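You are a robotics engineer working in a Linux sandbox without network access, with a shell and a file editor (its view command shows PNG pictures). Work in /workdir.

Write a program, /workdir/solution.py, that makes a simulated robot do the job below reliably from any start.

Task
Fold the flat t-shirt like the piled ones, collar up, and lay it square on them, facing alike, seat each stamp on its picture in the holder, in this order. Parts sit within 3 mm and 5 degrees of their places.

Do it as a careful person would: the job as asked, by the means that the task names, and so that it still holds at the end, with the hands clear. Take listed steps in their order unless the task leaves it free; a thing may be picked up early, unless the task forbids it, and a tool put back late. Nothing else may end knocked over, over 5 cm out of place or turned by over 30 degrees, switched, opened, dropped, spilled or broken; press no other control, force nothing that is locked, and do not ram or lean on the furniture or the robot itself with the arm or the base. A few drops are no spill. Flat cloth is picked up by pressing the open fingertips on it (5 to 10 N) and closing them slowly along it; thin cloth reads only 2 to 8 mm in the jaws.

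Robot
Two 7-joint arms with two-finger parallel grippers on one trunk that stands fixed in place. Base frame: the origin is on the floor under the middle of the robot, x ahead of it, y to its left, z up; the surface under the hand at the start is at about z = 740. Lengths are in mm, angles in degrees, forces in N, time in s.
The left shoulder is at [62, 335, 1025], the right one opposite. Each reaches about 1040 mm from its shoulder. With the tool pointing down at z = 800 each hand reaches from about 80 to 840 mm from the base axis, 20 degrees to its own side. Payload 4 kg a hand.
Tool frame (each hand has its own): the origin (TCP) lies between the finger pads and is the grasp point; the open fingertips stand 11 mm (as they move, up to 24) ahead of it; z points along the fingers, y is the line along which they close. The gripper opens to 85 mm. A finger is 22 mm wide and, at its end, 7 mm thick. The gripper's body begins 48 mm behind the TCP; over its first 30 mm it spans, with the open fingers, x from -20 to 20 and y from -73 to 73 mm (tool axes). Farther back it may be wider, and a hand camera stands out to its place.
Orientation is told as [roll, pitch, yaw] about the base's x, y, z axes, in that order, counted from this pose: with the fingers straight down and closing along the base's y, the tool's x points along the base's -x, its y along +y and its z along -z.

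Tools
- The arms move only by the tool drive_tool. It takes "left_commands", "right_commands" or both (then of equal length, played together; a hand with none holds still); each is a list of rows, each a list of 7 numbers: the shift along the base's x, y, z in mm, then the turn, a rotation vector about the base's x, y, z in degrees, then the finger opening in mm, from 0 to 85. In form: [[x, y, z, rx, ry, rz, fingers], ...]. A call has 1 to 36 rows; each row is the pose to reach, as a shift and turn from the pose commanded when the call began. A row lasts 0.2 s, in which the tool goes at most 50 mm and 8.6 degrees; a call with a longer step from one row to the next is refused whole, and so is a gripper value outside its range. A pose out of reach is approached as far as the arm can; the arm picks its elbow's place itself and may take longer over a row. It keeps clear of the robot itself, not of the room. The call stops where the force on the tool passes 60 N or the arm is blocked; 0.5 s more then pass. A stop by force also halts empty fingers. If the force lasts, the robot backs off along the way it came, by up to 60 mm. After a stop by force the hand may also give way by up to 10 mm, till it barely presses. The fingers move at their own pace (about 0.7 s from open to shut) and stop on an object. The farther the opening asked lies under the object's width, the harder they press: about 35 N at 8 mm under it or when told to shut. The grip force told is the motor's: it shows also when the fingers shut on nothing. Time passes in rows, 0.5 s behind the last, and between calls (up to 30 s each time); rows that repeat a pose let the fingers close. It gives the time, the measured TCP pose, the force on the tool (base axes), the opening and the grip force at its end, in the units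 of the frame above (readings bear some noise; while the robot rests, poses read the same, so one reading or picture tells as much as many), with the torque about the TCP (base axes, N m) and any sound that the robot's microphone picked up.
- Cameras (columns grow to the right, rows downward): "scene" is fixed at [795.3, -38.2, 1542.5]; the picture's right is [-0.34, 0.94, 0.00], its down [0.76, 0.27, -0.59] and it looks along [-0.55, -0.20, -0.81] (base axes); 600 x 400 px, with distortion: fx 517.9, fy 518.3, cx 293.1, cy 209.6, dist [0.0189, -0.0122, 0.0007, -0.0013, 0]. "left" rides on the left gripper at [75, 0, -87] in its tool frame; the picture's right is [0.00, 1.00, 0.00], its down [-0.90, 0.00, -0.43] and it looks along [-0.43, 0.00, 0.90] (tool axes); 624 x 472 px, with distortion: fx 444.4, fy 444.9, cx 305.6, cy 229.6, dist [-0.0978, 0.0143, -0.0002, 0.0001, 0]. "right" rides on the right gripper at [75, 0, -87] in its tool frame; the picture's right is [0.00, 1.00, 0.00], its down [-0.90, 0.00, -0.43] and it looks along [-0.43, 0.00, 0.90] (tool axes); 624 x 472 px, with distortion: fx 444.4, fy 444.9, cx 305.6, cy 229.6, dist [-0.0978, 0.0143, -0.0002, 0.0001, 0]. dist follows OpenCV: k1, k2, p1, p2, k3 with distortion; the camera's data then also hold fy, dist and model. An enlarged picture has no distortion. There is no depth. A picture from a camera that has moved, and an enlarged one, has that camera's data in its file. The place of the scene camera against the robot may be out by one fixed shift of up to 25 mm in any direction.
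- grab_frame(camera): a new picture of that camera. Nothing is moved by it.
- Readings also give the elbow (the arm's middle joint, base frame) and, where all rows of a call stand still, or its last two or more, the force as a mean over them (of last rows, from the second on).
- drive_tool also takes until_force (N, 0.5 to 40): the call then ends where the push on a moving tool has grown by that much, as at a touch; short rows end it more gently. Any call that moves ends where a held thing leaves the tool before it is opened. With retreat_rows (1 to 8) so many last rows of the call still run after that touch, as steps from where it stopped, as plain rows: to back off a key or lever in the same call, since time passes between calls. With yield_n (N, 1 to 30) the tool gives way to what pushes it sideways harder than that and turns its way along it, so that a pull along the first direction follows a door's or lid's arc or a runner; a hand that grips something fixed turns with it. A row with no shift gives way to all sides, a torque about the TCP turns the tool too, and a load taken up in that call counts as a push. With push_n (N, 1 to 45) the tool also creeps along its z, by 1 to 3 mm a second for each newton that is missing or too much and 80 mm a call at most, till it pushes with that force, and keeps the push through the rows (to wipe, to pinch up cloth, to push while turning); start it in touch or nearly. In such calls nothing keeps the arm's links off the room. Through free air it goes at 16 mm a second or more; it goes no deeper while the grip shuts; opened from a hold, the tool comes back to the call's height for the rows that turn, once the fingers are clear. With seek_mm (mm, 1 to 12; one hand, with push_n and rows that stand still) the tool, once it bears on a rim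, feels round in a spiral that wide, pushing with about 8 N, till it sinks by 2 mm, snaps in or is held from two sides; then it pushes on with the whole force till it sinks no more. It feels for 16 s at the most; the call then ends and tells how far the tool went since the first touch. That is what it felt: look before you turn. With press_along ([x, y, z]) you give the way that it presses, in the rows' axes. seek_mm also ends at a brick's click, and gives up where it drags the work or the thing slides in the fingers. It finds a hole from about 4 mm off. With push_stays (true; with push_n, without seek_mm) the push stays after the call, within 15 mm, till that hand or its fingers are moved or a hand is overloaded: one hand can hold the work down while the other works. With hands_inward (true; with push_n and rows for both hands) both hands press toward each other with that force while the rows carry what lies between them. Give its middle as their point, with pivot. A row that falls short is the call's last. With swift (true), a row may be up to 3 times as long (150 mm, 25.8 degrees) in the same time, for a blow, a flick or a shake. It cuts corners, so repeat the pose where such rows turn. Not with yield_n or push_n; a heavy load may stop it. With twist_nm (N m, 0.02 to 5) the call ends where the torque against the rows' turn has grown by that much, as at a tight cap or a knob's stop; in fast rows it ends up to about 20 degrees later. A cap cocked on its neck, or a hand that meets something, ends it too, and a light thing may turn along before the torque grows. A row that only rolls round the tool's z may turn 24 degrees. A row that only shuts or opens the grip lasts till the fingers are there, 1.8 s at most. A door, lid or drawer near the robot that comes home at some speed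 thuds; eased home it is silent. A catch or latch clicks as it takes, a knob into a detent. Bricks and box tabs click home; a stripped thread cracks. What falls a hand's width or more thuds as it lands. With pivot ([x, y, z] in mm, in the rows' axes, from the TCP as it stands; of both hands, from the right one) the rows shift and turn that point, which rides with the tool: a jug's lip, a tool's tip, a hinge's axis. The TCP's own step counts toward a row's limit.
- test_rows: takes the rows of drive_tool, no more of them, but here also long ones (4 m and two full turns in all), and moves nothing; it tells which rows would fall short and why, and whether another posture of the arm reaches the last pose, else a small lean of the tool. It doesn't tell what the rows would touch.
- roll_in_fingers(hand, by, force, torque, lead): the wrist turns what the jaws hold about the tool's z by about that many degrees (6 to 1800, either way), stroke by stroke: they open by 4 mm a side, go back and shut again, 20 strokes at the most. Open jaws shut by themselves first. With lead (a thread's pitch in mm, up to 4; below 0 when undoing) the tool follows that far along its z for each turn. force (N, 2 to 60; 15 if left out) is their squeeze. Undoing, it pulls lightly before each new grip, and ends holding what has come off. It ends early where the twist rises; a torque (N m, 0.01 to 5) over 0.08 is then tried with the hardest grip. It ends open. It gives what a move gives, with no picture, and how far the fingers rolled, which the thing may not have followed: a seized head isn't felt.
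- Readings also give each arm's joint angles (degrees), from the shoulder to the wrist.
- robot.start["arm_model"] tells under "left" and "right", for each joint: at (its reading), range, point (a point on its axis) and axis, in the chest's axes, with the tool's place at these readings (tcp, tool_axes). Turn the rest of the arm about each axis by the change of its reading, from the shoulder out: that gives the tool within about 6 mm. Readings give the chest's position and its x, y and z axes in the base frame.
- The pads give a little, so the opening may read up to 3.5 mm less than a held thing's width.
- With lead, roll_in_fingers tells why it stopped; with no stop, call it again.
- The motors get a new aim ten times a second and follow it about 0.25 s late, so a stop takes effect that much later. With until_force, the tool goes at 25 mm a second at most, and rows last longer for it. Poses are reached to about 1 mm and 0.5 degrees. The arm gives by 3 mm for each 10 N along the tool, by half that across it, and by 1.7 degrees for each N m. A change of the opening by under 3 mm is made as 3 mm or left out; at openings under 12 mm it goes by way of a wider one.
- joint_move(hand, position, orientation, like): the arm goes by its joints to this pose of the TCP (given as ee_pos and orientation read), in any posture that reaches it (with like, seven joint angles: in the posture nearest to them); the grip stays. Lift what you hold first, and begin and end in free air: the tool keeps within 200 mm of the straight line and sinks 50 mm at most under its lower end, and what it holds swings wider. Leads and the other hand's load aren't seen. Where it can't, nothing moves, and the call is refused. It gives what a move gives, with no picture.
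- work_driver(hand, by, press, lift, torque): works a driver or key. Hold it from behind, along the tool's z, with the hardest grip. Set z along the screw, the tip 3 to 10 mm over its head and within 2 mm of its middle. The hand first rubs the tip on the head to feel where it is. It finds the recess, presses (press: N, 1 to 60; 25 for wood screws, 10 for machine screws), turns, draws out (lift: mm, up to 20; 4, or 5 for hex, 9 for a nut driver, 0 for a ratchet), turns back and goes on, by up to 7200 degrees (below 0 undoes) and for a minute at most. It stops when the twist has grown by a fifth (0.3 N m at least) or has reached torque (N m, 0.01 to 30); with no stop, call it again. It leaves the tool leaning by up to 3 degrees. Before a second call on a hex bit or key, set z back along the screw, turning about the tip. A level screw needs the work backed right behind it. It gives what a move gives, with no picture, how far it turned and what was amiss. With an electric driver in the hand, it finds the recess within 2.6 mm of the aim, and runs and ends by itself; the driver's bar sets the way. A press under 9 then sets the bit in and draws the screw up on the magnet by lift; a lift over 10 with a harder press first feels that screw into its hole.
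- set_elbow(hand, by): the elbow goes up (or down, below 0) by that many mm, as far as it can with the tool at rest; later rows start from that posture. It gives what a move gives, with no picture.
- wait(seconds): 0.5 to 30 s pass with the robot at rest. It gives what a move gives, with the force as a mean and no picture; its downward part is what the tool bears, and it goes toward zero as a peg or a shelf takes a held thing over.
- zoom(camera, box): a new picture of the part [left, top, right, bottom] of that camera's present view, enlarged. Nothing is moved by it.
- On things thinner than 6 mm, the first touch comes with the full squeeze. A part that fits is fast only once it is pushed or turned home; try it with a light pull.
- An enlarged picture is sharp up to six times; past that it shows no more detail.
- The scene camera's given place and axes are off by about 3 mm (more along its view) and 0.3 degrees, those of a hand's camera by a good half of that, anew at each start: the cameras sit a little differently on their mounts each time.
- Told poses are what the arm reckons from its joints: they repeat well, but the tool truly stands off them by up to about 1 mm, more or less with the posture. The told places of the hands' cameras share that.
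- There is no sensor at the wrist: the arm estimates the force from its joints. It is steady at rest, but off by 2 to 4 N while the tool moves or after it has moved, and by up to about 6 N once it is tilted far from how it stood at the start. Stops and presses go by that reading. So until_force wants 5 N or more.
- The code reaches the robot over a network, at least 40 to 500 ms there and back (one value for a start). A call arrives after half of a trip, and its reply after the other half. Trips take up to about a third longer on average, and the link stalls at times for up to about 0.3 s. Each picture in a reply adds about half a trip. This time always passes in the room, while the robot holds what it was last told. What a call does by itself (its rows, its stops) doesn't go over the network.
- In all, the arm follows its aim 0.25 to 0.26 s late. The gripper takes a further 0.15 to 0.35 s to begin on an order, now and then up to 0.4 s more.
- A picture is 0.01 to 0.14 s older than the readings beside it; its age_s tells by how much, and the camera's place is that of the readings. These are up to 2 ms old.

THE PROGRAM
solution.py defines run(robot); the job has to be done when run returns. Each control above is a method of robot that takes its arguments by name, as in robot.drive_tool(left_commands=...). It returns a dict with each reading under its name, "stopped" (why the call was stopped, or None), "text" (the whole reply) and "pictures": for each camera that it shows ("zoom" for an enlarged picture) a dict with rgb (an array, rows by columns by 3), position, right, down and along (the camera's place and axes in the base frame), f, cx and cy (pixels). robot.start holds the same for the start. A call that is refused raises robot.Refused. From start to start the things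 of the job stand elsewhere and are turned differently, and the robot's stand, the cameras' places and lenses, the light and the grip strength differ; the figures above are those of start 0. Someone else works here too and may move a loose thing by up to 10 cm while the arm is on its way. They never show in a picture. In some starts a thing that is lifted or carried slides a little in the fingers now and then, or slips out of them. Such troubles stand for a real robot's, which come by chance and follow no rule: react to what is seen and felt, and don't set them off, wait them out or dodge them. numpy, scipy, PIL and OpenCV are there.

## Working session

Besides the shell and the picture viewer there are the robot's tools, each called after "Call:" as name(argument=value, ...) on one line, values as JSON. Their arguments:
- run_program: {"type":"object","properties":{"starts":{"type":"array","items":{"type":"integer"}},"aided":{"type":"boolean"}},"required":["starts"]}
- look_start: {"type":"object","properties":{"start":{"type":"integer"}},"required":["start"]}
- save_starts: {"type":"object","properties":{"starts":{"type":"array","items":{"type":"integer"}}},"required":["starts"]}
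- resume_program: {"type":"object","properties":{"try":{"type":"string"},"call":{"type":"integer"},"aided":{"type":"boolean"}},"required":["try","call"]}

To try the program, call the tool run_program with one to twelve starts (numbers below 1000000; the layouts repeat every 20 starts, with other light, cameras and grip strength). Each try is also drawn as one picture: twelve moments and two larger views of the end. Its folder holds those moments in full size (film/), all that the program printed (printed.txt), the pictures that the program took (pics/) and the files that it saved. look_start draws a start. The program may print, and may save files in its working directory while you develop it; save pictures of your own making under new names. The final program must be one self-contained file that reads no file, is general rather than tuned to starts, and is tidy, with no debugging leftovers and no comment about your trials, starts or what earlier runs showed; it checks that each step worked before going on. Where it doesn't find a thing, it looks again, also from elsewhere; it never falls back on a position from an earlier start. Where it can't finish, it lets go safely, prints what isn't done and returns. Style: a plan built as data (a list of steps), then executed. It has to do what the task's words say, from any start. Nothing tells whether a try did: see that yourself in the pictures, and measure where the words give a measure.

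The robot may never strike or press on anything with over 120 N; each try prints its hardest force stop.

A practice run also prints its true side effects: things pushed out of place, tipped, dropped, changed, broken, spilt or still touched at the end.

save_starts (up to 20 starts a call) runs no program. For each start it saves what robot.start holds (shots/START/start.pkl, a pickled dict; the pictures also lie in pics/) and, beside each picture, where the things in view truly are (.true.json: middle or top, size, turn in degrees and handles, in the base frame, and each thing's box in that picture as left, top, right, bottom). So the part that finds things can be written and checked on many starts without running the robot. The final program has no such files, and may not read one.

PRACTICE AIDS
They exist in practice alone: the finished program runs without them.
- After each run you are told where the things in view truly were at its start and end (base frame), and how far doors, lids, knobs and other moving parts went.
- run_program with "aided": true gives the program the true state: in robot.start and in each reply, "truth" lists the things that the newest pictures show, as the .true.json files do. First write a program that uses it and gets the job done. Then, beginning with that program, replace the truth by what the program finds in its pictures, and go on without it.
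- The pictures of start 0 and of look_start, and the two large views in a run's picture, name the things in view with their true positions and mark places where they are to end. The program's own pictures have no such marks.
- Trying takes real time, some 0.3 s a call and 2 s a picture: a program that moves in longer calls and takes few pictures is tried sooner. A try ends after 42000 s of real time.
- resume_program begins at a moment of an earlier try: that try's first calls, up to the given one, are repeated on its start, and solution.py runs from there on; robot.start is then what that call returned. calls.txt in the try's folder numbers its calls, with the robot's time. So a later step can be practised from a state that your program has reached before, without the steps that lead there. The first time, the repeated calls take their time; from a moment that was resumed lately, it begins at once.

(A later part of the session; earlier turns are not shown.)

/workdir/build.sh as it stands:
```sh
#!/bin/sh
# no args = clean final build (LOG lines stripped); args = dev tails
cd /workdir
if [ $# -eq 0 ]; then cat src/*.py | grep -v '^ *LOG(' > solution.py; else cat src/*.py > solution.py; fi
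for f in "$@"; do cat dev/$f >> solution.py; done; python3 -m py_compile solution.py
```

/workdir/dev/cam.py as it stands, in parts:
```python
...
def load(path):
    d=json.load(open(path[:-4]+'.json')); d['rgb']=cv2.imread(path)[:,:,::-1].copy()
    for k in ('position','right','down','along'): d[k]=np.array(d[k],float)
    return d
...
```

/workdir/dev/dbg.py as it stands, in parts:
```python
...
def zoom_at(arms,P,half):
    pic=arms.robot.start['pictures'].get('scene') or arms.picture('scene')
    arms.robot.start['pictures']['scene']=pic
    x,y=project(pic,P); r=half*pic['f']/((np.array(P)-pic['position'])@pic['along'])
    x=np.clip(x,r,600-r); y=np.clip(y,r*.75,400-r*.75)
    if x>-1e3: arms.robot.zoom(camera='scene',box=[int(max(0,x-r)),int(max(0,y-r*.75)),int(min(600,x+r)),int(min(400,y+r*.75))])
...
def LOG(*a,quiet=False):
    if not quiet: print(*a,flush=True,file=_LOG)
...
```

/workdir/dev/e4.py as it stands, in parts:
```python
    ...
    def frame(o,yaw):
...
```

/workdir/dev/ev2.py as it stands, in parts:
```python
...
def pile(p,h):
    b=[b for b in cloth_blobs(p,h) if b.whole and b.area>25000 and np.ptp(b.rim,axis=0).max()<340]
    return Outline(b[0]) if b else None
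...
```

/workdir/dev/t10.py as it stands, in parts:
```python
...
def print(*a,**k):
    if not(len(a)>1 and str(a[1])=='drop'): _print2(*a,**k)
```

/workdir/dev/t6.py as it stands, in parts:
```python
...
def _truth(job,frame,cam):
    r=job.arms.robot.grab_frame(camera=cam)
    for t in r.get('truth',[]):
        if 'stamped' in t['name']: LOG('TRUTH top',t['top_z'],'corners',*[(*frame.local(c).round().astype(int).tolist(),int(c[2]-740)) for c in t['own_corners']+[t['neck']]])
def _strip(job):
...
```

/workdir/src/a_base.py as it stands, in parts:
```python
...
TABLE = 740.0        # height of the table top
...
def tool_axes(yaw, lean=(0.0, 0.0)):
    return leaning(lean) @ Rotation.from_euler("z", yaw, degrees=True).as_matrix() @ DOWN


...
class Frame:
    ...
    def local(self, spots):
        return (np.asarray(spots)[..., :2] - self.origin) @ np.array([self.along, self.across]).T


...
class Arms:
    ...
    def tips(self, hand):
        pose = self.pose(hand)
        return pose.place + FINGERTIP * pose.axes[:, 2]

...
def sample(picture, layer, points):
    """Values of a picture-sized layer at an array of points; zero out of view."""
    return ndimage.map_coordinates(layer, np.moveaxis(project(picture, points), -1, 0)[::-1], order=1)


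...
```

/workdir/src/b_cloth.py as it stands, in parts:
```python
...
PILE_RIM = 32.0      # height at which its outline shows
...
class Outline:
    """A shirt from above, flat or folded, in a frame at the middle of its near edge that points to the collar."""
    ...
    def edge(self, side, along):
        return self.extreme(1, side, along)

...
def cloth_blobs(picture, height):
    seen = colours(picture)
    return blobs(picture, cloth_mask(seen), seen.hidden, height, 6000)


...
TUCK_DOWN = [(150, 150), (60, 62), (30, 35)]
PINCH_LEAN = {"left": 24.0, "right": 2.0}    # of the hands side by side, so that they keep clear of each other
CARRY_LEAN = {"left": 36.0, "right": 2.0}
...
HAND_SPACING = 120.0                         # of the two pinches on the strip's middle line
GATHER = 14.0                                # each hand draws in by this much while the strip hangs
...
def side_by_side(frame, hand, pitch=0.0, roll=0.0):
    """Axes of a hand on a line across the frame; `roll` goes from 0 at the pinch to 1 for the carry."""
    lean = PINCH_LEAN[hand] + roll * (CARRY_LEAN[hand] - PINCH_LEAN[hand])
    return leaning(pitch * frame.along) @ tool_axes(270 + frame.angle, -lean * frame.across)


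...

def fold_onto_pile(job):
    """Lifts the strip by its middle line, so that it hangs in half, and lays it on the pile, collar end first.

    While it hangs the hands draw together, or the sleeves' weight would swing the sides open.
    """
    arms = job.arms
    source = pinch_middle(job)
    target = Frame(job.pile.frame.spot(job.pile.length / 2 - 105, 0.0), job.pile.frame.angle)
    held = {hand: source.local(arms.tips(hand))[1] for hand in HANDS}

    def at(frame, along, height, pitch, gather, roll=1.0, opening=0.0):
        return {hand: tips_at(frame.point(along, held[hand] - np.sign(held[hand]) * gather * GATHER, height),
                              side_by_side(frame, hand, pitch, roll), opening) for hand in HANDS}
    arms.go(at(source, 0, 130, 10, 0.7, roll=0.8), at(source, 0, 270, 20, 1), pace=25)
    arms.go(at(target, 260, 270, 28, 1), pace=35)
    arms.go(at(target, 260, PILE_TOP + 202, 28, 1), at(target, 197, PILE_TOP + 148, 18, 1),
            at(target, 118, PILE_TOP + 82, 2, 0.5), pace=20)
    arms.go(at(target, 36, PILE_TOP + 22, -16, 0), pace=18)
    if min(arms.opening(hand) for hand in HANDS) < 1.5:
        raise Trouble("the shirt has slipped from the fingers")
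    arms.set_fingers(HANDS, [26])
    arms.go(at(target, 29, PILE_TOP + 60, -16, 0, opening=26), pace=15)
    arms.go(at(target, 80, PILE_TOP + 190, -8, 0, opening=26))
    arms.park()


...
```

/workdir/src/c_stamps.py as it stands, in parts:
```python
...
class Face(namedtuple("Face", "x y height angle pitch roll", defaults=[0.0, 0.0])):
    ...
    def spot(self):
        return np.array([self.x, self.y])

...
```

View /workdir/dev/m.jpg

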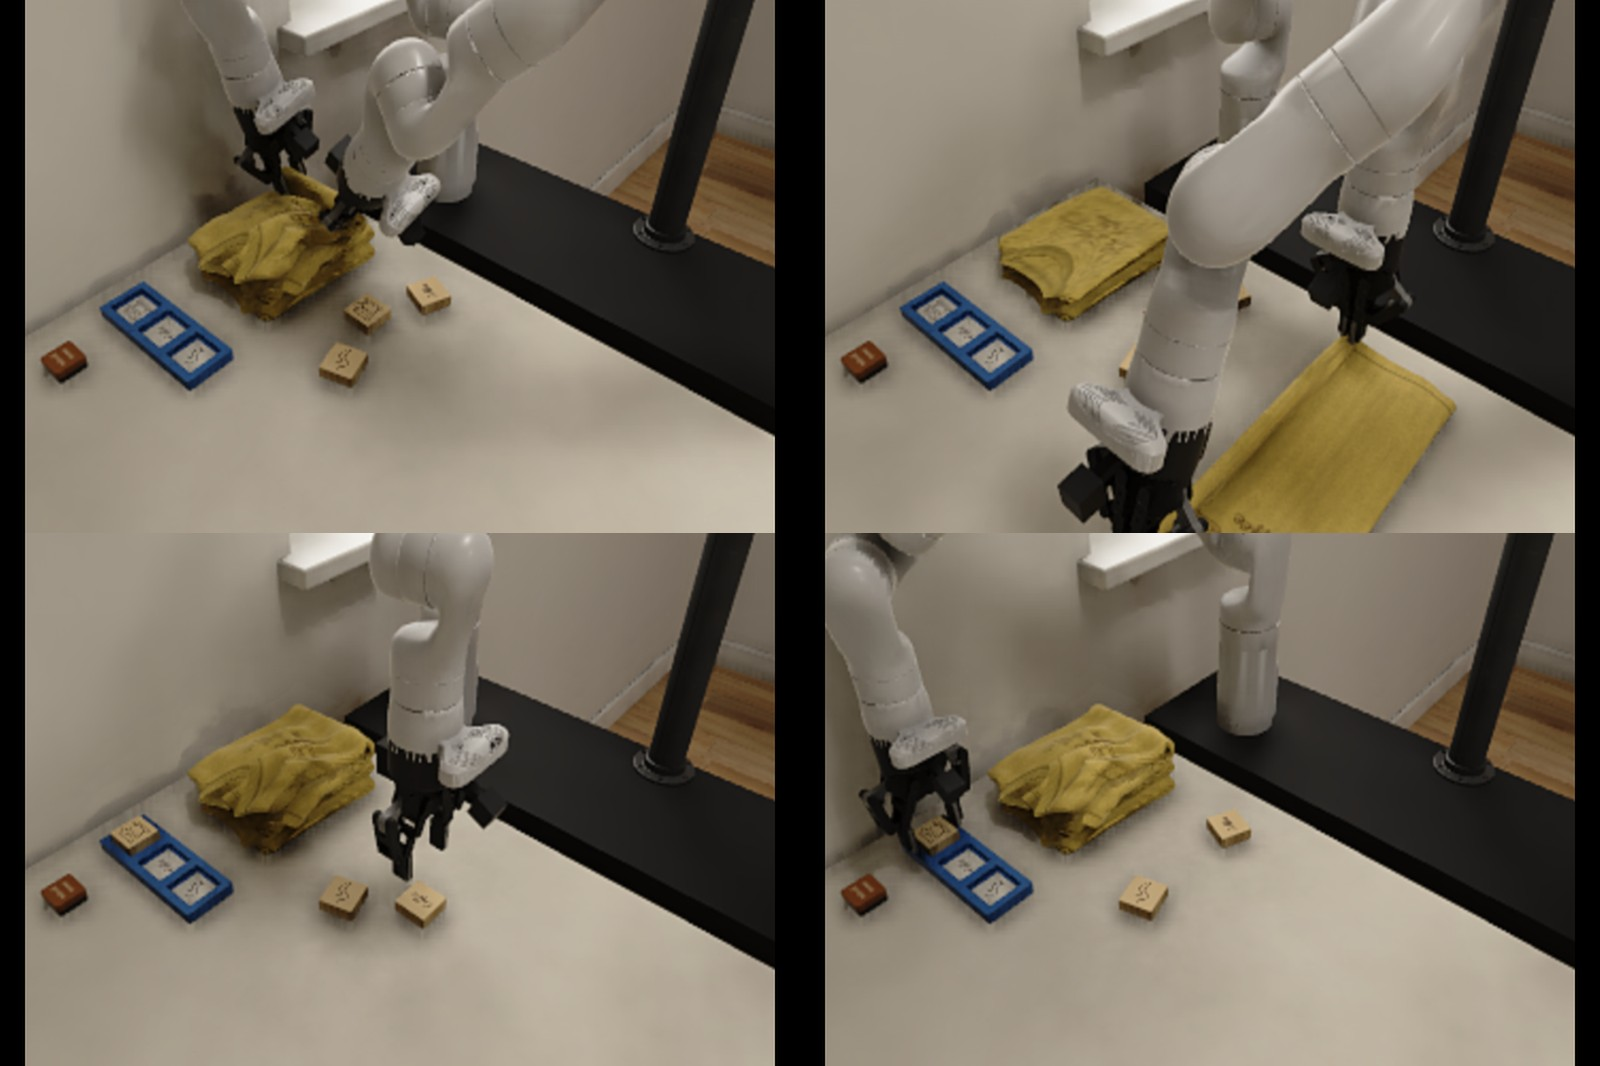

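```bash
cd /workdir && cat > dev/wall.py <<'E'
import sys,glob; sys.path.insert(0,'dev')
from cam import load
exec(open('src/a_base.py').read()+open('src/b_cloth.py').read())
seen={}
for d in sorted(glob.glob('runs/02*_*')+glob.glob('runs/01[6-9]*_*'),reverse=True):
    s=int(d.split('start')[1])%20
    if s in seen: continue
    for f in sorted(glob.glob(d+'/pics/*_right.png'))[1:4]:
        p=load(f)
        if abs(p['position'][2]-1170)>15: continue
        b=[b for b in cloth_blobs(p,PILE_RIM) if b.whole and b.area>25000 and np.ptp(b.rim,axis=0).max()<340]
        if not b: continue
        B=Outline(b[0]); F=B.frame
        u,v=np.meshgrid(np.arange(40,330,10.),np.arange(-115,-200,-.5),indexing='ij')
        P=np.concatenate([F.spot(u,v),np.full(u.shape+(1,),TABLE)],-1)
        g=sample(p,p['rgb'].mean(-1).astype(np.float32),P); g[g==0]=255
        vv=v[0][g.argmin(1)]; k=np.polyfit(u[:,0],vv,1); r=np.abs(vv-np.polyval(k,u[:,0])); ok=r<np.percentile(r,70); k=np.polyfit(u[ok,0],vv[ok],1)
        seen[s]=1
        print('layout %2d'%s,'pile at',F.spot(112,0).round(),'ang %5.1f'%F.angle,'edge v at u=0: %.0f  u=260: %.0f'%(k[1],np.polyval(k,260)),'res %.1f'%np.median(r)); break
E
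python3 dev/wall.py | sort -k2 -n; grep -n -i "wall" src/c_stamps.py
```

```text
layout  0 pile at [ 354. -353.] ang  -3.4 edge v at u=0: -145  u=260: -129 res 4.6
layout  1 pile at [ 344. -340.] ang   1.3 edge v at u=0: -150  u=260: -151 res 2.2
layout  2 pile at [ 364. -343.] ang  -7.2 edge v at u=0: -171  u=260: -135 res 2.1
layout  3 pile at [ 463. -353.] ang   1.0 edge v at u=0: -147  u=260: -122 res 6.1
layout  4 pile at [ 360. -357.] ang   5.6 edge v at u=0: -126  u=260: -151 res 0.8
layout  5 pile at [ 346. -345.] ang  -2.4 edge v at u=0: -152  u=260: -141 res 2.0
layout  6 pile at [ 461. -343.] ang   0.7 edge v at u=0: -142  u=260: -145 res 7.1
layout  7 pile at [ 391. -348.] ang   1.8 edge v at u=0: -140  u=260: -147 res 1.6
layout  8 pile at [ 366. -348.] ang  -4.0 edge v at u=0: -155  u=260: -133 res 4.9
layout  9 pile at [ 354. -353.] ang   3.1 edge v at u=0: -132  u=260: -146 res 0.4
layout 10 pile at [ 451. -358.] ang  -1.5 edge v at u=0: -141  u=260: -124 res 3.4
layout 11 pile at [ 355. -393.] ang  -3.2 edge v at u=0: -156  u=260: -139 res 1.9
layout 12 pile at [ 365. -363.] ang  -0.1 edge v at u=0: -131  u=260: -129 res 0.4
layout 13 pile at [ 356. -356.] ang  -1.3 edge v at u=0: -136  u=260: -129 res 4.1
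layout 14 pile at [ 352. -342.] ang   0.4 edge v at u=0: -147  u=260: -149 res 1.9
layout 15 pile at [ 365. -404.] ang   1.0 edge v at u=0: -136  u=260: -141 res 4.8
layout 16 pile at [ 402. -343.] ang   1.8 edge v at u=0: -141  u=260: -149 res 3.5
layout 17 pile at [ 470. -353.] ang  -1.1 edge v at u=0: -150  u=260: -122 res 5.0
layout 18 pile at [ 357. -359.] ang   0.4 edge v at u=0: -130  u=260: -132 res 0.9
layout 19 pile at [ 364. -351.] ang  -3.3 edge v at u=0: -152  u=260: -135 res 3.6
280:WRIST_ROOM = 280.0     # nearer to the shoulder than this, it makes the elbow swing out to the wall
282:NEAR_WALL = 76.0       # this far to the right of the pile's middle, an upright hand comes close to the wall
320:def wall_roll(job, *faces):
321:    """The roll that keeps the hand off the wall at these faces."""
322:    return -12 if min(face.y for face in faces) < job.pile.middle[1] - NEAR_WALL else 0
340:        rolls, wished = range(-24, 25, 6), wall_roll(job, stamp, pocket.label)
372:        view = before._replace(roll=wall_roll(job, before))
421:    return (pocket.upright and stamp.height == STAMP_TOP and grasp.roll == wall_roll(job, pocket.label)
```

```bash
cd /workdir && cp -r src dev/src_029 && python3 - <<'E'
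s=open('src/b_cloth.py').read()
s=s.replace('''PINCH_LEAN = {"left": 24.0''','''SIDE_YAW = {"left": 270.0, "right": 270.0}
PINCH_LEAN = {"left": 24.0''')
s=s.replace("tool_axes(270 + frame.angle, -lean * frame.across)","tool_axes(SIDE_YAW[hand] + frame.angle, -lean * frame.across)")
open('src/b_cloth.py','w').write(s)
E
cat > dev/t11.py <<'E'

import os as _os
def _variant(job):
    s=int(_os.getcwd().split('start')[-1])
    n=VARIANTS.get(s,''); LOG('variant',s,n)
    for k,v in KINDS.get(n,{}).items():
        if k=='lean': PINCH_LEAN.update(left=v[0],right=v[2]); CARRY_LEAN.update(left=v[1],right=v[3])
        elif k=='yaw': SIDE_YAW.update(right=v)
        else: globals()[k]=v
def _truth(job,frame,cam):
    r=job.arms.robot.grab_frame(camera=cam)
    for t in r.get('truth',[]):
        if 'stamped' in t['name']: LOG('TRUTH top',t['top_z'],'corners',*[(*frame.local(c).round().astype(int).tolist(),int(c[2]-740)) for c in t['own_corners']+[t['neck']]])
def _strip(job):
    s=job.shirt; a=np.arange(30,380)
    LOG('STRIP collar %.0f'%s.collar,*['%.0f/%.0f'%(np.median(s.edge(1,np.arange(u-15,u+15)))-s.collar,np.median(s.edge(-1,np.arange(u-15,u+15)))-s.collar) for u in (40,220,370)])
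def _eval(job):
    _truth(job,job.F,'scene')
    zoom_at(job.arms,np.array([*job.pile.middle,790.]),190)
def _before(job):
    job.F=job.pile.frame
def _hook(arms,name,rows,o):
    if name=='fold_onto_pile' and arms.asked['left']==0 and arms.tips('left')[2]>960:
        zoom_at(arms,(arms.tips('left')+arms.tips('right'))/2+[0,0,-60],260)
HOOK[0]=_hook
PLAN=[("v",_variant,())]+PLAN[:3]+[("s",_strip,())]+PLAN[3:4]+[("b",_before,())]+PLAN[4:5]+[("e",_eval,())]
_print=print
def print(*a,**k):
    if not(a and a[0]=='done:'): _print(*a,**k)
E
cat > dev/v.py <<'E'

KINDS=dict(K=dict(yaw=90,lean=(25,25,12,12),HAND_SPACING=86.,GATHER=0.),
           L=dict(yaw=90,lean=(24,32,12,12),HAND_SPACING=90.,GATHER=5.),
           M=dict(yaw=90,lean=(27,29,11,11),HAND_SPACING=70.,GATHER=0.))
VARIANTS={203:'K',211:'K',200:'K',207:'K',223:'L',231:'L',220:'L',227:'L',243:'M',251:'M',240:'M',247:'M'}
E
./build.sh dbg.py v.py t11.py
```

```text
(no output)
```

Call:
run_program(starts=[203,211,200,207,223,231,220,227,243,251,240,247], aided=true)

```text
start 203: the program ran to its end; ended at 174 s after 78 calls; force stops 0; side effects: none; picture: runs/030_start203/film.png
truly, at the start (base frame, mm): stamped yellow t-shirt middle [618.0, 115.0, 742.0], its own corners (two of the hem, then the upper outer ends) [[382.0, 276.0, 742.0], [391.0, -57.0, 742.0], [739.0, -134.0, 742.0], [726.0, 370.0, 743.0]], the middle of its top edge [821.0, 120.0, 742.0], 100% lying open; wooden coffee stamp middle [372.0, -184.0, 749.0], turned -123.0 degrees; wooden cup stamp middle [460.0, -173.0, 749.0], turned -107.0 degrees; wooden steam stamp middle [550.0, -175.0, 749.0], turned -62.0 degrees; folded yellow t-shirt middle [465.0, -355.0, 771.0], turned -89.0 degrees; folded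 yellow t-shirt middle [475.0, -351.0, 750.0], turned -91.0 degrees; blue stamp holder middle [660.0, -350.0, 747.0], turned -90.0 degrees; brown ink cube middle [770.0, -400.0, 749.0], turned -90.0 degrees
truly, at the end (base frame, mm): stamped yellow t-shirt middle [632.0, 127.0, 747.0], its own corners (two of the hem, then the upper outer ends) [[403.0, 168.0, 742.0], [401.0, 90.0, 741.0], [739.0, 194.0, 746.0], [739.0, 112.0, 741.0]], the middle of its top edge [831.0, 122.0, 742.0], 50% lying open; wooden coffee stamp middle [372.0, -184.0, 749.0], turned -123.0 degrees; wooden cup stamp middle [460.0, -173.0, 749.0], turned -107.0 degrees; wooden steam stamp middle [550.0, -175.0, 749.0], turned -62.0 degrees; folded yellow t-shirt middle [465.0, -355.0, 771.0], turned -89.0 degrees; folded yellow t-shirt middle [475.0, -351.0, 750.0], turned -91.0 degrees; blue stamp holder middle [660.0, -350.0, 747.0], turned -90.0 degrees
trying again: a move ended early: a hand fell short of its aim
trying again: a move ended early: a hand fell short of its aim
trying again: a move ended early: a hand fell short of its aim
trying again: a move ended early: a hand fell short of its aim
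stopped, since the folded strip cannot be picked up
not done: fold the shirt in half onto the pile; b; check the shirt on the pile; e

start 211: the program ran to its end; ended at 136 s after 62 calls; force stops 0; side effects: none; picture: runs/030_start211/film.png
truly, at the start (base frame, mm): stamped yellow t-shirt middle [481.0, 20.0, 742.0], its own corners (two of the hem, then the upper outer ends) [[249.0, 187.0, 742.0], [250.0, -146.0, 742.0], [596.0, -232.0, 743.0], [596.0, 273.0, 743.0]], the middle of its top edge [684.0, 20.0, 742.0], 100% lying open; wooden coffee stamp middle [288.0, -182.0, 749.0], turned -112.0 degrees; wooden cup stamp middle [368.0, -222.0, 749.0], turned -92.0 degrees; wooden steam stamp middle [451.0, -185.0, 749.0], turned -74.0 degrees; folded yellow t-shirt middle [355.0, -395.0, 771.0], turned -93.0 degrees; folded yellow t-shirt middle [365.0, -395.0, 750.0], turned -96.0 degrees; blue stamp holder middle [560.0, -400.0, 747.0], turned -90.0 degrees; brown ink cube middle [670.0, -450.0, 749.0], turned -90.0 degrees
truly, at the end (base frame, mm): stamped yellow t-shirt middle [351.0, -399.0, 794.0], its own corners (two of the hem, then the upper outer ends) [[456.0, -375.0, 790.0], [422.0, -445.0, 795.0], [414.0, -370.0, 795.0], [399.0, -435.0, 790.0]], the middle of its top edge [467.0, -417.0, 782.0], 29% lying open; wooden coffee stamp middle [288.0, -182.0, 749.0], turned -112.0 degrees; wooden cup stamp middle [368.0, -222.0, 749.0], turned -92.0 degrees; wooden steam stamp middle [451.0, -185.0, 749.0], turned -74.0 degrees; folded yellow t-shirt middle [355.0, -395.0, 771.0], turned -93.0 degrees; folded yellow t-shirt middle [365.0, -395.0, 750.0], turned -96.0 degrees; blue stamp holder middle [560.0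, -400.0, 747.0], turned -90.0 degrees; brown ink cube middle [670.0, -450.0, 749.0], turned -90.0 degrees
laid shirt: edges within 23 mm and size within 22 mm of the pile's, collar 1 mm off its middle

start 200: the program ran to its end; ended at 138 s after 60 calls; force stops 0; side effects: none; picture: runs/030_start200/film.png
truly, at the start (base frame, mm): stamped yellow t-shirt middle [465.0, 134.0, 742.0], its own corners (two of the hem, then the upper outer ends) [[227.0, 291.0, 742.0], [240.0, -41.0, 742.0], [590.0, -113.0, 743.0], [570.0, 391.0, 743.0]], the middle of its top edge [668.0, 142.0, 742.0], 100% lying open; wooden coffee stamp middle [284.0, -156.0, 749.0], turned -69.0 degrees; wooden cup stamp middle [356.0, -164.0, 749.0], turned -75.0 degrees; wooden steam stamp middle [457.0, -136.0, 749.0], turned -107.0 degrees; blue stamp holder middle [560.0, -350.0, 747.0], turned -90.0 degrees; folded yellow t-shirt middle [352.0, -352.0, 771.0], turned -93.0 degrees; folded yellow t-shirt middle [362.0, -353.0, 750.0], turned -96.0 degrees; brown ink cube middle [670.0, -400.0, 749.0], turned -90.0 degrees
truly, at the end (base frame, mm): stamped yellow t-shirt middle [348.0, -350.0, 794.0], its own corners (two of the hem, then the upper outer ends) [[451.0, -282.0, 792.0], [449.0, -405.0, 787.0], [398.0, -307.0, 795.0], [397.0, -357.0, 787.0]], the middle of its top edge [460.0, -369.0, 783.0], 28% lying open; wooden coffee stamp middle [284.0, -156.0, 749.0], turned -69.0 degrees; wooden cup stamp middle [356.0, -164.0, 749.0], turned -75.0 degrees; wooden steam stamp middle [457.0, -136.0, 749.0], turned -107.0 degrees; folded yellow t-shirt middle [352.0, -352.0, 771.0], turned -93.0 degrees; folded yellow t-shirt middle [362.0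, -353.0, 750.0], turned -96.0 degrees; blue stamp holder middle [560.0, -350.0, 747.0], turned -90.0 degrees; brown ink cube middle [670.0, -400.0, 749.0], turned -90.0 degrees
laid shirt: edges within 12 mm and size within 22 mm of the pile's, collar 9 mm off its middle

start 207: the program ran to its end; ended at 149 s after 58 calls; force stops 0; side effects: none; picture: runs/030_start207/film.png
truly, at the start (base frame, mm): stamped yellow t-shirt middle [516.0, 130.0, 742.0], its own corners (two of the hem, then the upper outer ends) [[276.0, 283.0, 742.0], [294.0, -49.0, 742.0], [644.0, -116.0, 743.0], [617.0, 388.0, 743.0]], the middle of its top edge [719.0, 141.0, 742.0], 100% lying open; wooden coffee stamp middle [324.0, -187.0, 749.0], turned -81.0 degrees; wooden cup stamp middle [393.0, -164.0, 749.0], turned -81.0 degrees; wooden steam stamp middle [477.0, -127.0, 749.0], turned -92.0 degrees; blue stamp holder middle [610.0, -350.0, 747.0], turned -90.0 degrees; folded yellow t-shirt middle [390.0, -349.0, 771.0], turned -88.0 degrees; folded yellow t-shirt middle [400.0, -344.0, 750.0], turned -91.0 degrees; brown ink cube middle [720.0, -400.0, 749.0], turned -90.0 degrees
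truly, at the end (base frame, mm): stamped yellow t-shirt middle [388.0, -356.0, 795.0], its own corners (two of the hem, then the upper outer ends) [[475.0, -321.0, 798.0], [492.0, -410.0, 790.0], [449.0, -319.0, 807.0], [427.0, -344.0, 793.0]], the middle of its top edge [497.0, -360.0, 783.0], 27% lying open; wooden coffee stamp middle [324.0, -187.0, 749.0], turned -81.0 degrees; wooden cup stamp middle [393.0, -164.0, 749.0], turned -81.0 degrees; wooden steam stamp middle [477.0, -127.0, 749.0], turned -92.0 degrees; folded yellow t-shirt middle [390.0, -349.0, 771.0], turned -88.0 degrees; folded yellow t-shirt middle [400.0, -344.0, 750.0], turned -91.0 degrees; blue stamp holder middle [610.0, -350.0, 747.0], turned -90.0 degrees; brown ink cube middle [720.0, -400.0, 749.0], turned -90.0 degrees
laid shirt: edges within 26 mm and size within 23 mm of the pile's, collar 5 mm off its middle
not done: the shirt is not quite square on the pile

start 223: the program ran to its end; ended at 200 s after 78 calls; force stops 0; side effects: none; picture: runs/030_start223/film.png
truly, at the start (base frame, mm): stamped yellow t-shirt middle [618.0, 115.0, 742.0], its own corners (two of the hem, then the upper outer ends) [[382.0, 276.0, 742.0], [391.0, -57.0, 742.0], [739.0, -134.0, 742.0], [726.0, 370.0, 743.0]], the middle of its top edge [821.0, 120.0, 742.0], 100% lying open; wooden coffee stamp middle [372.0, -184.0, 749.0], turned -123.0 degrees; wooden cup stamp middle [460.0, -173.0, 749.0], turned -107.0 degrees; wooden steam stamp middle [550.0, -175.0, 749.0], turned -62.0 degrees; folded yellow t-shirt middle [465.0, -355.0, 771.0], turned -89.0 degrees; folded yellow t-shirt middle [475.0, -351.0, 750.0], turned -91.0 degrees; blue stamp holder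 middle [660.0, -350.0, 747.0], turned -90.0 degrees
truly, at the end (base frame, mm): stamped yellow t-shirt middle [629.0, 131.0, 747.0], its own corners (two of the hem, then the upper outer ends) [[395.0, 162.0, 742.0], [401.0, 96.0, 742.0], [740.0, 190.0, 745.0], [737.0, 171.0, 741.0]], the middle of its top edge [829.0, 136.0, 742.0], 52% lying open; wooden coffee stamp middle [372.0, -184.0, 749.0], turned -123.0 degrees; wooden cup stamp middle [460.0, -173.0, 749.0], turned -107.0 degrees; wooden steam stamp middle [550.0, -175.0, 749.0], turned -62.0 degrees; folded yellow t-shirt middle [465.0, -355.0, 771.0], turned -89.0 degrees; folded yellow t-shirt middle [475.0, -351.0, 750.0], turned -91.0 degrees; blue stamp holder middle [660.0, -350.0, 747.0], turned -90.0 degrees; brown ink cube middle [770.0, -400.0, 749.0], turned -90.0 degrees
trying again: a move ended early: a hand fell short of its aim
trying again: a move ended early: a hand fell short of its aim
trying again: a move ended early: a hand fell short of its aim
trying again: a move ended early: a hand fell short of its aim
stopped, since the folded strip cannot be picked up
not done: fold the shirt in half onto the pile; b; check the shirt on the pile; e

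start 231: the program ran to its end; ended at 155 s after 62 calls; force stops 0; side effects: none; picture: runs/030_start231/film.png
truly, at the start (base frame, mm): stamped yellow t-shirt middle [481.0, 20.0, 742.0], its own corners (two of the hem, then the upper outer ends) [[250.0, 187.0, 742.0], [250.0, -146.0, 742.0], [596.0, -232.0, 743.0], [596.0, 272.0, 743.0]], the middle of its top edge [684.0, 20.0, 742.0], 100% lying open; wooden coffee stamp middle [288.0, -182.0, 749.0], turned -113.0 degrees; wooden cup stamp middle [368.0, -222.0, 749.0], turned -92.0 degrees; wooden steam stamp middle [451.0, -185.0, 749.0], turned -74.0 degrees; folded yellow t-shirt middle [355.0, -395.0, 771.0], turned -93.0 degrees; blue stamp holder middle [560.0, -400.0, 747.0], turned -90.0 degrees; folded yellow t-shirt middle [365.0, -395.0, 750.0], turned -96.0 degrees; brown ink cube middle [670.0, -450.0, 749.0], turned -90.0 degrees
truly, at the end (base frame, mm): stamped yellow t-shirt middle [353.0, -393.0, 796.0], its own corners (two of the hem, then the upper outer ends) [[458.0, -333.0, 784.0], [458.0, -450.0, 788.0], [407.0, -346.0, 796.0], [386.0, -415.0, 788.0]], the middle of its top edge [463.0, -403.0, 784.0], 26% lying open; wooden coffee stamp middle [288.0, -182.0, 749.0], turned -113.0 degrees; wooden cup stamp middle [368.0, -222.0, 749.0], turned -92.0 degrees; wooden steam stamp middle [451.0, -185.0, 749.0], turned -74.0 degrees; folded yellow t-shirt middle [355.0, -395.0, 771.0], turned -93.0 degrees; folded yellow t-shirt middle [365.0, -395.0, 750.0], turned -96.0 degrees; blue stamp holder middle [560.0, -400.0, 747.0], turned -90.0 degrees; brown ink cube middle [670.0, -450.0, 749.0], turned -90.0 degrees
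laid shirt: edges within 9 mm and size within 11 mm of the pile's, collar 1 mm off its middle

start 220: the program ran to its end; ended at 148 s after 60 calls; force stops 0; side effects: none; picture: runs/030_start220/film.png
truly, at the start (base frame, mm): stamped yellow t-shirt middle [465.0, 134.0, 742.0], its own corners (two of the hem, then the upper outer ends) [[227.0, 291.0, 742.0], [240.0, -41.0, 742.0], [590.0, -113.0, 743.0], [569.0, 391.0, 743.0]], the middle of its top edge [668.0, 143.0, 742.0], 100% lying open; wooden coffee stamp middle [284.0, -156.0, 749.0], turned -69.0 degrees; wooden cup stamp middle [356.0, -164.0, 749.0], turned -75.0 degrees; wooden steam stamp middle [457.0, -136.0, 749.0], turned -107.0 degrees; folded yellow t-shirt middle [352.0, -352.0, 771.0], turned -93.0 degrees; blue stamp holder middle [560.0, -350.0, 747.0], turned -90.0 degrees; folded yellow t-shirt middle [362.0, -353.0, 750.0], turned -96.0 degrees; brown ink cube middle [670.0, -400.0, 749.0], turned -90.0 degrees
truly, at the end (base frame, mm): stamped yellow t-shirt middle [349.0, -355.0, 795.0], its own corners (two of the hem, then the upper outer ends) [[455.0, -333.0, 789.0], [447.0, -409.0, 788.0], [398.0, -303.0, 797.0], [378.0, -395.0, 794.0]], the middle of its top edge [461.0, -360.0, 786.0], 26% lying open; wooden coffee stamp middle [284.0, -156.0, 749.0], turned -69.0 degrees; wooden cup stamp middle [356.0, -164.0, 749.0], turned -75.0 degrees; wooden steam stamp middle [457.0, -136.0, 749.0], turned -107.0 degrees; folded yellow t-shirt middle [352.0, -352.0, 771.0], turned -93.0 degrees; folded yellow t-shirt middle [362.0, -353.0, 750.0], turned -96.0 degrees; blue stamp holder middle [560.0, -350.0, 747.0], turned -90.0 degrees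; brown ink cube middle [670.0, -400.0, 749.0], turned -90.0 degrees
laid shirt: edges within 9 mm and size within 10 mm of the pile's, collar 6 mm off its middle

start 227: the program ran to its end; ended at 122 s after 58 calls; force stops 0; side effects: none; picture: runs/030_start227/film.png
truly, at the start (base frame, mm): stamped yellow t-shirt middle [516.0, 130.0, 742.0], its own corners (two of the hem, then the upper outer ends) [[276.0, 283.0, 742.0], [294.0, -49.0, 742.0], [644.0, -116.0, 743.0], [617.0, 388.0, 743.0]], the middle of its top edge [719.0, 141.0, 742.0], 100% lying open; wooden coffee stamp middle [324.0, -187.0, 749.0], turned -81.0 degrees; wooden cup stamp middle [393.0, -164.0, 749.0], turned -81.0 degrees; wooden steam stamp middle [477.0, -127.0, 749.0], turned -92.0 degrees; folded yellow t-shirt middle [390.0, -349.0, 771.0], turned -88.0 degrees; folded yellow t-shirt middle [400.0, -344.0, 750.0], turned -91.0 degrees; blue stamp holder middle [610.0, -350.0, 747.0], turned -90.0 degrees; brown ink cube middle [720.0, -400.0, 749.0], turned -90.0 degrees
truly, at the end (base frame, mm): stamped yellow t-shirt middle [386.0, -349.0, 797.0], its own corners (two of the hem, then the upper outer ends) [[491.0, -321.0, 790.0], [489.0, -374.0, 788.0], [428.0, -293.0, 809.0], [428.0, -392.0, 790.0]], the middle of its top edge [498.0, -333.0, 787.0], 25% lying open; wooden coffee stamp middle [324.0, -187.0, 749.0], turned -81.0 degrees; wooden cup stamp middle [393.0, -164.0, 749.0], turned -81.0 degrees; wooden steam stamp middle [477.0, -127.0, 749.0], turned -92.0 degrees; folded yellow t-shirt middle [390.0, -349.0, 771.0], turned -88.0 degrees; folded yellow t-shirt middle [400.0, -344.0, 750.0], turned -91.0 degrees;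 blue stamp holder middle [610.0, -350.0, 747.0], turned -90.0 degrees
laid shirt: edges within 9 mm and size within 10 mm of the pile's, collar 10 mm off its middle

start 243: the program ran to its end; ended at 175 s after 78 calls; force stops 0; side effects: none; picture: runs/030_start243/film.png
truly, at the start (base frame, mm): stamped yellow t-shirt middle [618.0, 115.0, 742.0], its own corners (two of the hem, then the upper outer ends) [[382.0, 276.0, 742.0], [391.0, -57.0, 742.0], [739.0, -134.0, 742.0], [726.0, 371.0, 743.0]], the middle of its top edge [821.0, 121.0, 742.0], 100% lying open; wooden coffee stamp middle [372.0, -184.0, 749.0], turned -123.0 degrees; wooden cup stamp middle [460.0, -173.0, 749.0], turned -106.0 degrees; wooden steam stamp middle [550.0, -175.0, 749.0], turned -62.0 degrees; folded yellow t-shirt middle [465.0, -355.0, 771.0], turned -89.0 degrees; folded yellow t-shirt middle [475.0, -350.0, 750.0], turned -91.0 degrees; blue stamp holder middle [660.0, -350.0, 747.0], turned -90.0 degrees; brown ink cube middle [770.0, -400.0, 749.0], turned -90.0 degrees
truly, at the end (base frame, mm): stamped yellow t-shirt middle [627.0, 128.0, 748.0], its own corners (two of the hem, then the upper outer ends) [[398.0, 156.0, 742.0], [400.0, 96.0, 742.0], [735.0, 190.0, 745.0], [729.0, 82.0, 741.0]], the middle of its top edge [826.0, 136.0, 742.0], 52% lying open; wooden coffee stamp middle [372.0, -184.0, 749.0], turned -123.0 degrees; wooden cup stamp middle [460.0, -173.0, 749.0], turned -106.0 degrees; wooden steam stamp middle [550.0, -175.0, 749.0], turned -62.0 degrees; folded yellow t-shirt middle [465.0, -355.0, 771.0], turned -89.0 degrees; folded yellow t-shirt middle [475.0, -350.0, 750.0], turned -91.0 degrees; blue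 stamp holder middle [660.0, -350.0, 747.0], turned -90.0 degrees
trying again: a move ended early: a hand fell short of its aim
trying again: a move ended early: a hand fell short of its aim
trying again: a move ended early: a hand fell short of its aim
trying again: a move ended early: a hand fell short of its aim
stopped, since the folded strip cannot be picked up
not done: fold the shirt in half onto the pile; b; check the shirt on the pile; e

start 251: the program ran to its end; ended at 150 s after 62 calls; force stops 0; side effects: none; picture: runs/030_start251/film.png
truly, at the start (base frame, mm): stamped yellow t-shirt middle [481.0, 20.0, 742.0], its own corners (two of the hem, then the upper outer ends) [[249.0, 187.0, 742.0], [250.0, -146.0, 742.0], [596.0, -232.0, 743.0], [596.0, 273.0, 743.0]], the middle of its top edge [684.0, 20.0, 742.0], 100% lying open; wooden coffee stamp middle [288.0, -182.0, 749.0], turned -112.0 degrees; wooden cup stamp middle [368.0, -222.0, 749.0], turned -92.0 degrees; wooden steam stamp middle [451.0, -185.0, 749.0], turned -74.0 degrees; folded yellow t-shirt middle [355.0, -395.0, 771.0], turned -93.0 degrees; folded yellow t-shirt middle [365.0, -395.0, 750.0], turned -96.0 degrees; blue stamp holder middle [560.0, -400.0, 747.0], turned -90.0 degrees; brown ink cube middle [670.0, -450.0, 749.0], turned -90.0 degrees
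truly, at the end (base frame, mm): stamped yellow t-shirt middle [360.0, -397.0, 794.0], its own corners (two of the hem, then the upper outer ends) [[465.0, -335.0, 789.0], [454.0, -460.0, 791.0], [421.0, -383.0, 794.0], [393.0, -424.0, 788.0]], the middle of its top edge [472.0, -403.0, 781.0], 29% lying open; wooden coffee stamp middle [288.0, -182.0, 749.0], turned -112.0 degrees; wooden cup stamp middle [368.0, -222.0, 749.0], turned -92.0 degrees; wooden steam stamp middle [451.0, -185.0, 749.0], turned -74.0 degrees; folded yellow t-shirt middle [355.0, -395.0, 771.0], turned -93.0 degrees; folded yellow t-shirt middle [365.0, -395.0, 750.0], turned -96.0 degrees; blue stamp holder middle [560.0, -400.0, 747.0], turned -90.0 degrees; brown ink cube middle [670.0, -450.0, 749.0], turned -90.0 degrees
laid shirt: edges within 16 mm and size within 19 mm of the pile's, collar 3 mm off its middle

start 240: the program ran to its end; ended at 141 s after 60 calls; force stops 0; side effects: none; picture: runs/030_start240/film.png
truly, at the start (base frame, mm): stamped yellow t-shirt middle [465.0, 134.0, 742.0], its own corners (two of the hem, then the upper outer ends) [[227.0, 291.0, 742.0], [240.0, -41.0, 742.0], [590.0, -113.0, 743.0], [569.0, 391.0, 743.0]], the middle of its top edge [668.0, 143.0, 742.0], 100% lying open; wooden coffee stamp middle [284.0, -156.0, 749.0], turned -69.0 degrees; wooden cup stamp middle [356.0, -164.0, 749.0], turned -75.0 degrees; wooden steam stamp middle [457.0, -136.0, 749.0], turned -107.0 degrees; folded yellow t-shirt middle [352.0, -352.0, 771.0], turned -93.0 degrees; blue stamp holder middle [560.0, -350.0, 747.0], turned -90.0 degrees; folded yellow t-shirt middle [362.0, -353.0, 750.0], turned -96.0 degrees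; brown ink cube middle [670.0, -400.0, 749.0], turned -90.0 degrees
truly, at the end (base frame, mm): stamped yellow t-shirt middle [357.0, -350.0, 797.0], its own corners (two of the hem, then the upper outer ends) [[461.0, -326.0, 792.0], [459.0, -406.0, 786.0], [410.0, -307.0, 809.0], [402.0, -371.0, 787.0]], the middle of its top edge [466.0, -359.0, 784.0], 27% lying open; wooden coffee stamp middle [284.0, -156.0, 749.0], turned -69.0 degrees; wooden cup stamp middle [356.0, -164.0, 749.0], turned -75.0 degrees; wooden steam stamp middle [457.0, -136.0, 749.0], turned -107.0 degrees; folded yellow t-shirt middle [352.0, -352.0, 771.0], turned -93.0 degrees; folded yellow t-shirt middle [362.0, -353.0, 750.0], turned -96.0 degrees; blue stamp holder middle [560.0, -350.0, 747.0], turned -90.0 degrees; brown ink cube middle [670.0, -400.0, 749.0], turned -90.0 degrees
laid shirt: edges within 13 mm and size within 14 mm of the pile's, collar 0 mm off its middle

start 247: the program ran to its end; ended at 133 s after 60 calls; force stops 0; side effects: none; picture: runs/030_start247/film.png
truly, at the start (base frame, mm): stamped yellow t-shirt middle [516.0, 129.0, 742.0], its own corners (two of the hem, then the upper outer ends) [[276.0, 283.0, 742.0], [294.0, -49.0, 742.0], [644.0, -116.0, 743.0], [617.0, 387.0, 743.0]], the middle of its top edge [719.0, 140.0, 742.0], 100% lying open; wooden coffee stamp middle [324.0, -187.0, 749.0], turned -81.0 degrees; wooden cup stamp middle [393.0, -164.0, 749.0], turned -81.0 degrees; wooden steam stamp middle [477.0, -127.0, 749.0], turned -92.0 degrees; folded yellow t-shirt middle [390.0, -349.0, 771.0], turned -88.0 degrees; folded yellow t-shirt middle [400.0, -344.0, 750.0], turned -91.0 degrees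; blue stamp holder middle [610.0, -350.0, 747.0], turned -90.0 degrees; brown ink cube middle [720.0, -400.0, 749.0], turned -90.0 degrees
truly, at the end (base frame, mm): stamped yellow t-shirt middle [388.0, -351.0, 795.0], its own corners (two of the hem, then the upper outer ends) [[493.0, -307.0, 792.0], [494.0, -394.0, 790.0], [434.0, -310.0, 797.0], [427.0, -363.0, 787.0]], the middle of its top edge [497.0, -340.0, 791.0], 27% lying open; wooden coffee stamp middle [324.0, -187.0, 749.0], turned -81.0 degrees; wooden cup stamp middle [393.0, -164.0, 749.0], turned -81.0 degrees; wooden steam stamp middle [477.0, -127.0, 749.0], turned -92.0 degrees; folded yellow t-shirt middle [390.0, -349.0, 771.0], turned -88.0 degrees; folded yellow t-shirt middle [400.0, -344.0, 750.0], turned -91.0 degrees; blue stamp holder middle [610.0, -350.0, 747.0], turned -90.0 degrees; brown ink cube middle [720.0, -400.0, 749.0], turned -90.0 degrees
laid shirt: edges within 10 mm and size within 11 mm of the pile's, collar 11 mm off its middle
```

```bash
cd /workdir && python3 dev/ev2.py 030 5 && grep -h "variant\|STRIP" runs/030_*/dbg.txt | paste - - && tail -12 runs/030_start203/dbg.txt | cut -c1-230
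```

```text
030_start200 pile 223x181 laid u -8..229 v -103..100 size 236x203 w [163. 179. 196. 200.] ang -0.7
030_start203 pile 226x183 laid u 10..225 v -86..88 size 214x174 w [166. 171. 173. 171.] ang 0.1
030_start207 pile 227x184 laid u -0..234 v -118..89 size 234x207 w [174. 184. 195. 204.] ang -4.7
030_start211 pile 227x186 laid u -8..240 v -116..92 size 248x208 w [180. 191. 198. 206.] ang -3.6
030_start220 pile 225x183 laid u 3..233 v -101..92 size 230x193 w [170. 177. 186. 188.] ang -2.0
030_start223 pile 226x185 laid u 10..225 v -86..89 size 216x175 w [167. 172. 173. 172.] ang -0.0
030_start227 pile 225x183 laid u -2..234 v -92..93 size 236x185 w [164. 174. 178. 182.] ang 0.7
030_start231 pile 224x183 laid u -2..233 v -97..97 size 235x194 w [169. 179. 188. 190.] ang -0.3
030_start240 pile 224x183 laid u 6..236 v -100..97 size 231x197 w [169. 178. 189. 196.] ang -0.3
030_start243 pile 227x185 laid u 11..225 v -85..89 size 215x174 w [167. 172. 173. 172.] ang -0.1
030_start247 pile 226x185 laid u -1..233 v -103..93 size 234x196 w [168. 177. 188. 192.] ang -1.5
030_start251 pile 226x185 laid u 6..242 v -106..98 size 236x204 w [183. 188. 194. 200.] ang -0.0
variant 200 K	STRIP collar 3 84/-91 80/-87 82/-87
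variant 203 K	STRIP collar -4 96/-87 90/-81 88/-80
variant 207 K	STRIP collar -6 97/-87 93/-82 92/-81
variant 211 K	STRIP collar 4 82/-90 82/-93 83/-93
variant 220 L	STRIP collar 4 85/-93 84/-92 86/-84
variant 223 L	STRIP collar 7 85/-99 83/-97 81/-90
variant 227 L	STRIP collar 12 74/-98 74/-97 77/-91
variant 231 L	STRIP collar 1 88/-90 86/-88 85/-83
variant 240 M	STRIP collar 3 84/-89 82/-88 83/-84
variant 243 M	STRIP collar 8 81/-97 80/-97 83/-93
variant 247 M	STRIP collar 8 79/-95 77/-94 79/-92
variant 251 M	STRIP collar 0 90/-91 89/-90 90/-85
  #find_clo t153 w675 l 584 127 1178 F 1 0 -0 op 85.3 E 199 312 1422 j7 -35 
shirt: 437 x 188 mm at 627, 128, turned 0.4 degrees
  #find_clo t154 w676 r 506 -328 1047 F -1 -0 -2 op 85.3 E 139 -305 1437 j7 -0 
pile: 226 x 184 mm at 465, -352, turned 1.2 degrees
  #pinch_mi t158 w679 l 622 288 1018 F 1 -1 0 op 60.1 E 307 410 1356 j7 -83 | r 564 -78 1018 F 0 -0 -2 op 60.1 E 271 -127 1327 j7 -110 
  #pinch t160 w680 l 622 188 860 F 2 1 2 op 79.9 E 355 378 1321 j7 -84 | r 613 59 860 F -0 -1 0 op 79.9 E 377 -71 1123 j7 -126 
  #rise t161 w681 l 622 188 881 F -1 -1 -0 op 79.9 E 347 376 1329 j7 -85 | r 611 58 872 F -0 0 -2 op 79.9 E 375 -72 1130 j7 -126 
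  #rise t162 w682 l 622 188 901 F 2 0 1 op 79.9 E 341 375 1335 j7 -86 | r 611 57 880 F -1 -1 -1 op 79.9 E 376 -74 1133 j7 -126 
  #park t168 w685 l 480 200 1055 F 1 -0 -0 op 85.3 E 190 317 1425 j7 -91 | r 449 -259 1036 F 1 -0 -0 op 85.3 E 148 -316 1436 j7 61 
  #look_at_ t171 w687 r 506 -329 1048 F -1 1 -2 op 85.3 E 140 -315 1438 j7 -2 
  #find_clo t174 w689 l 585 128 1179 F 2 0 -0 op 85.3 E 191 306 1424 j7 -34 
shirt: 438 x 189 mm at 628, 128, turned 0.3 degrees
```

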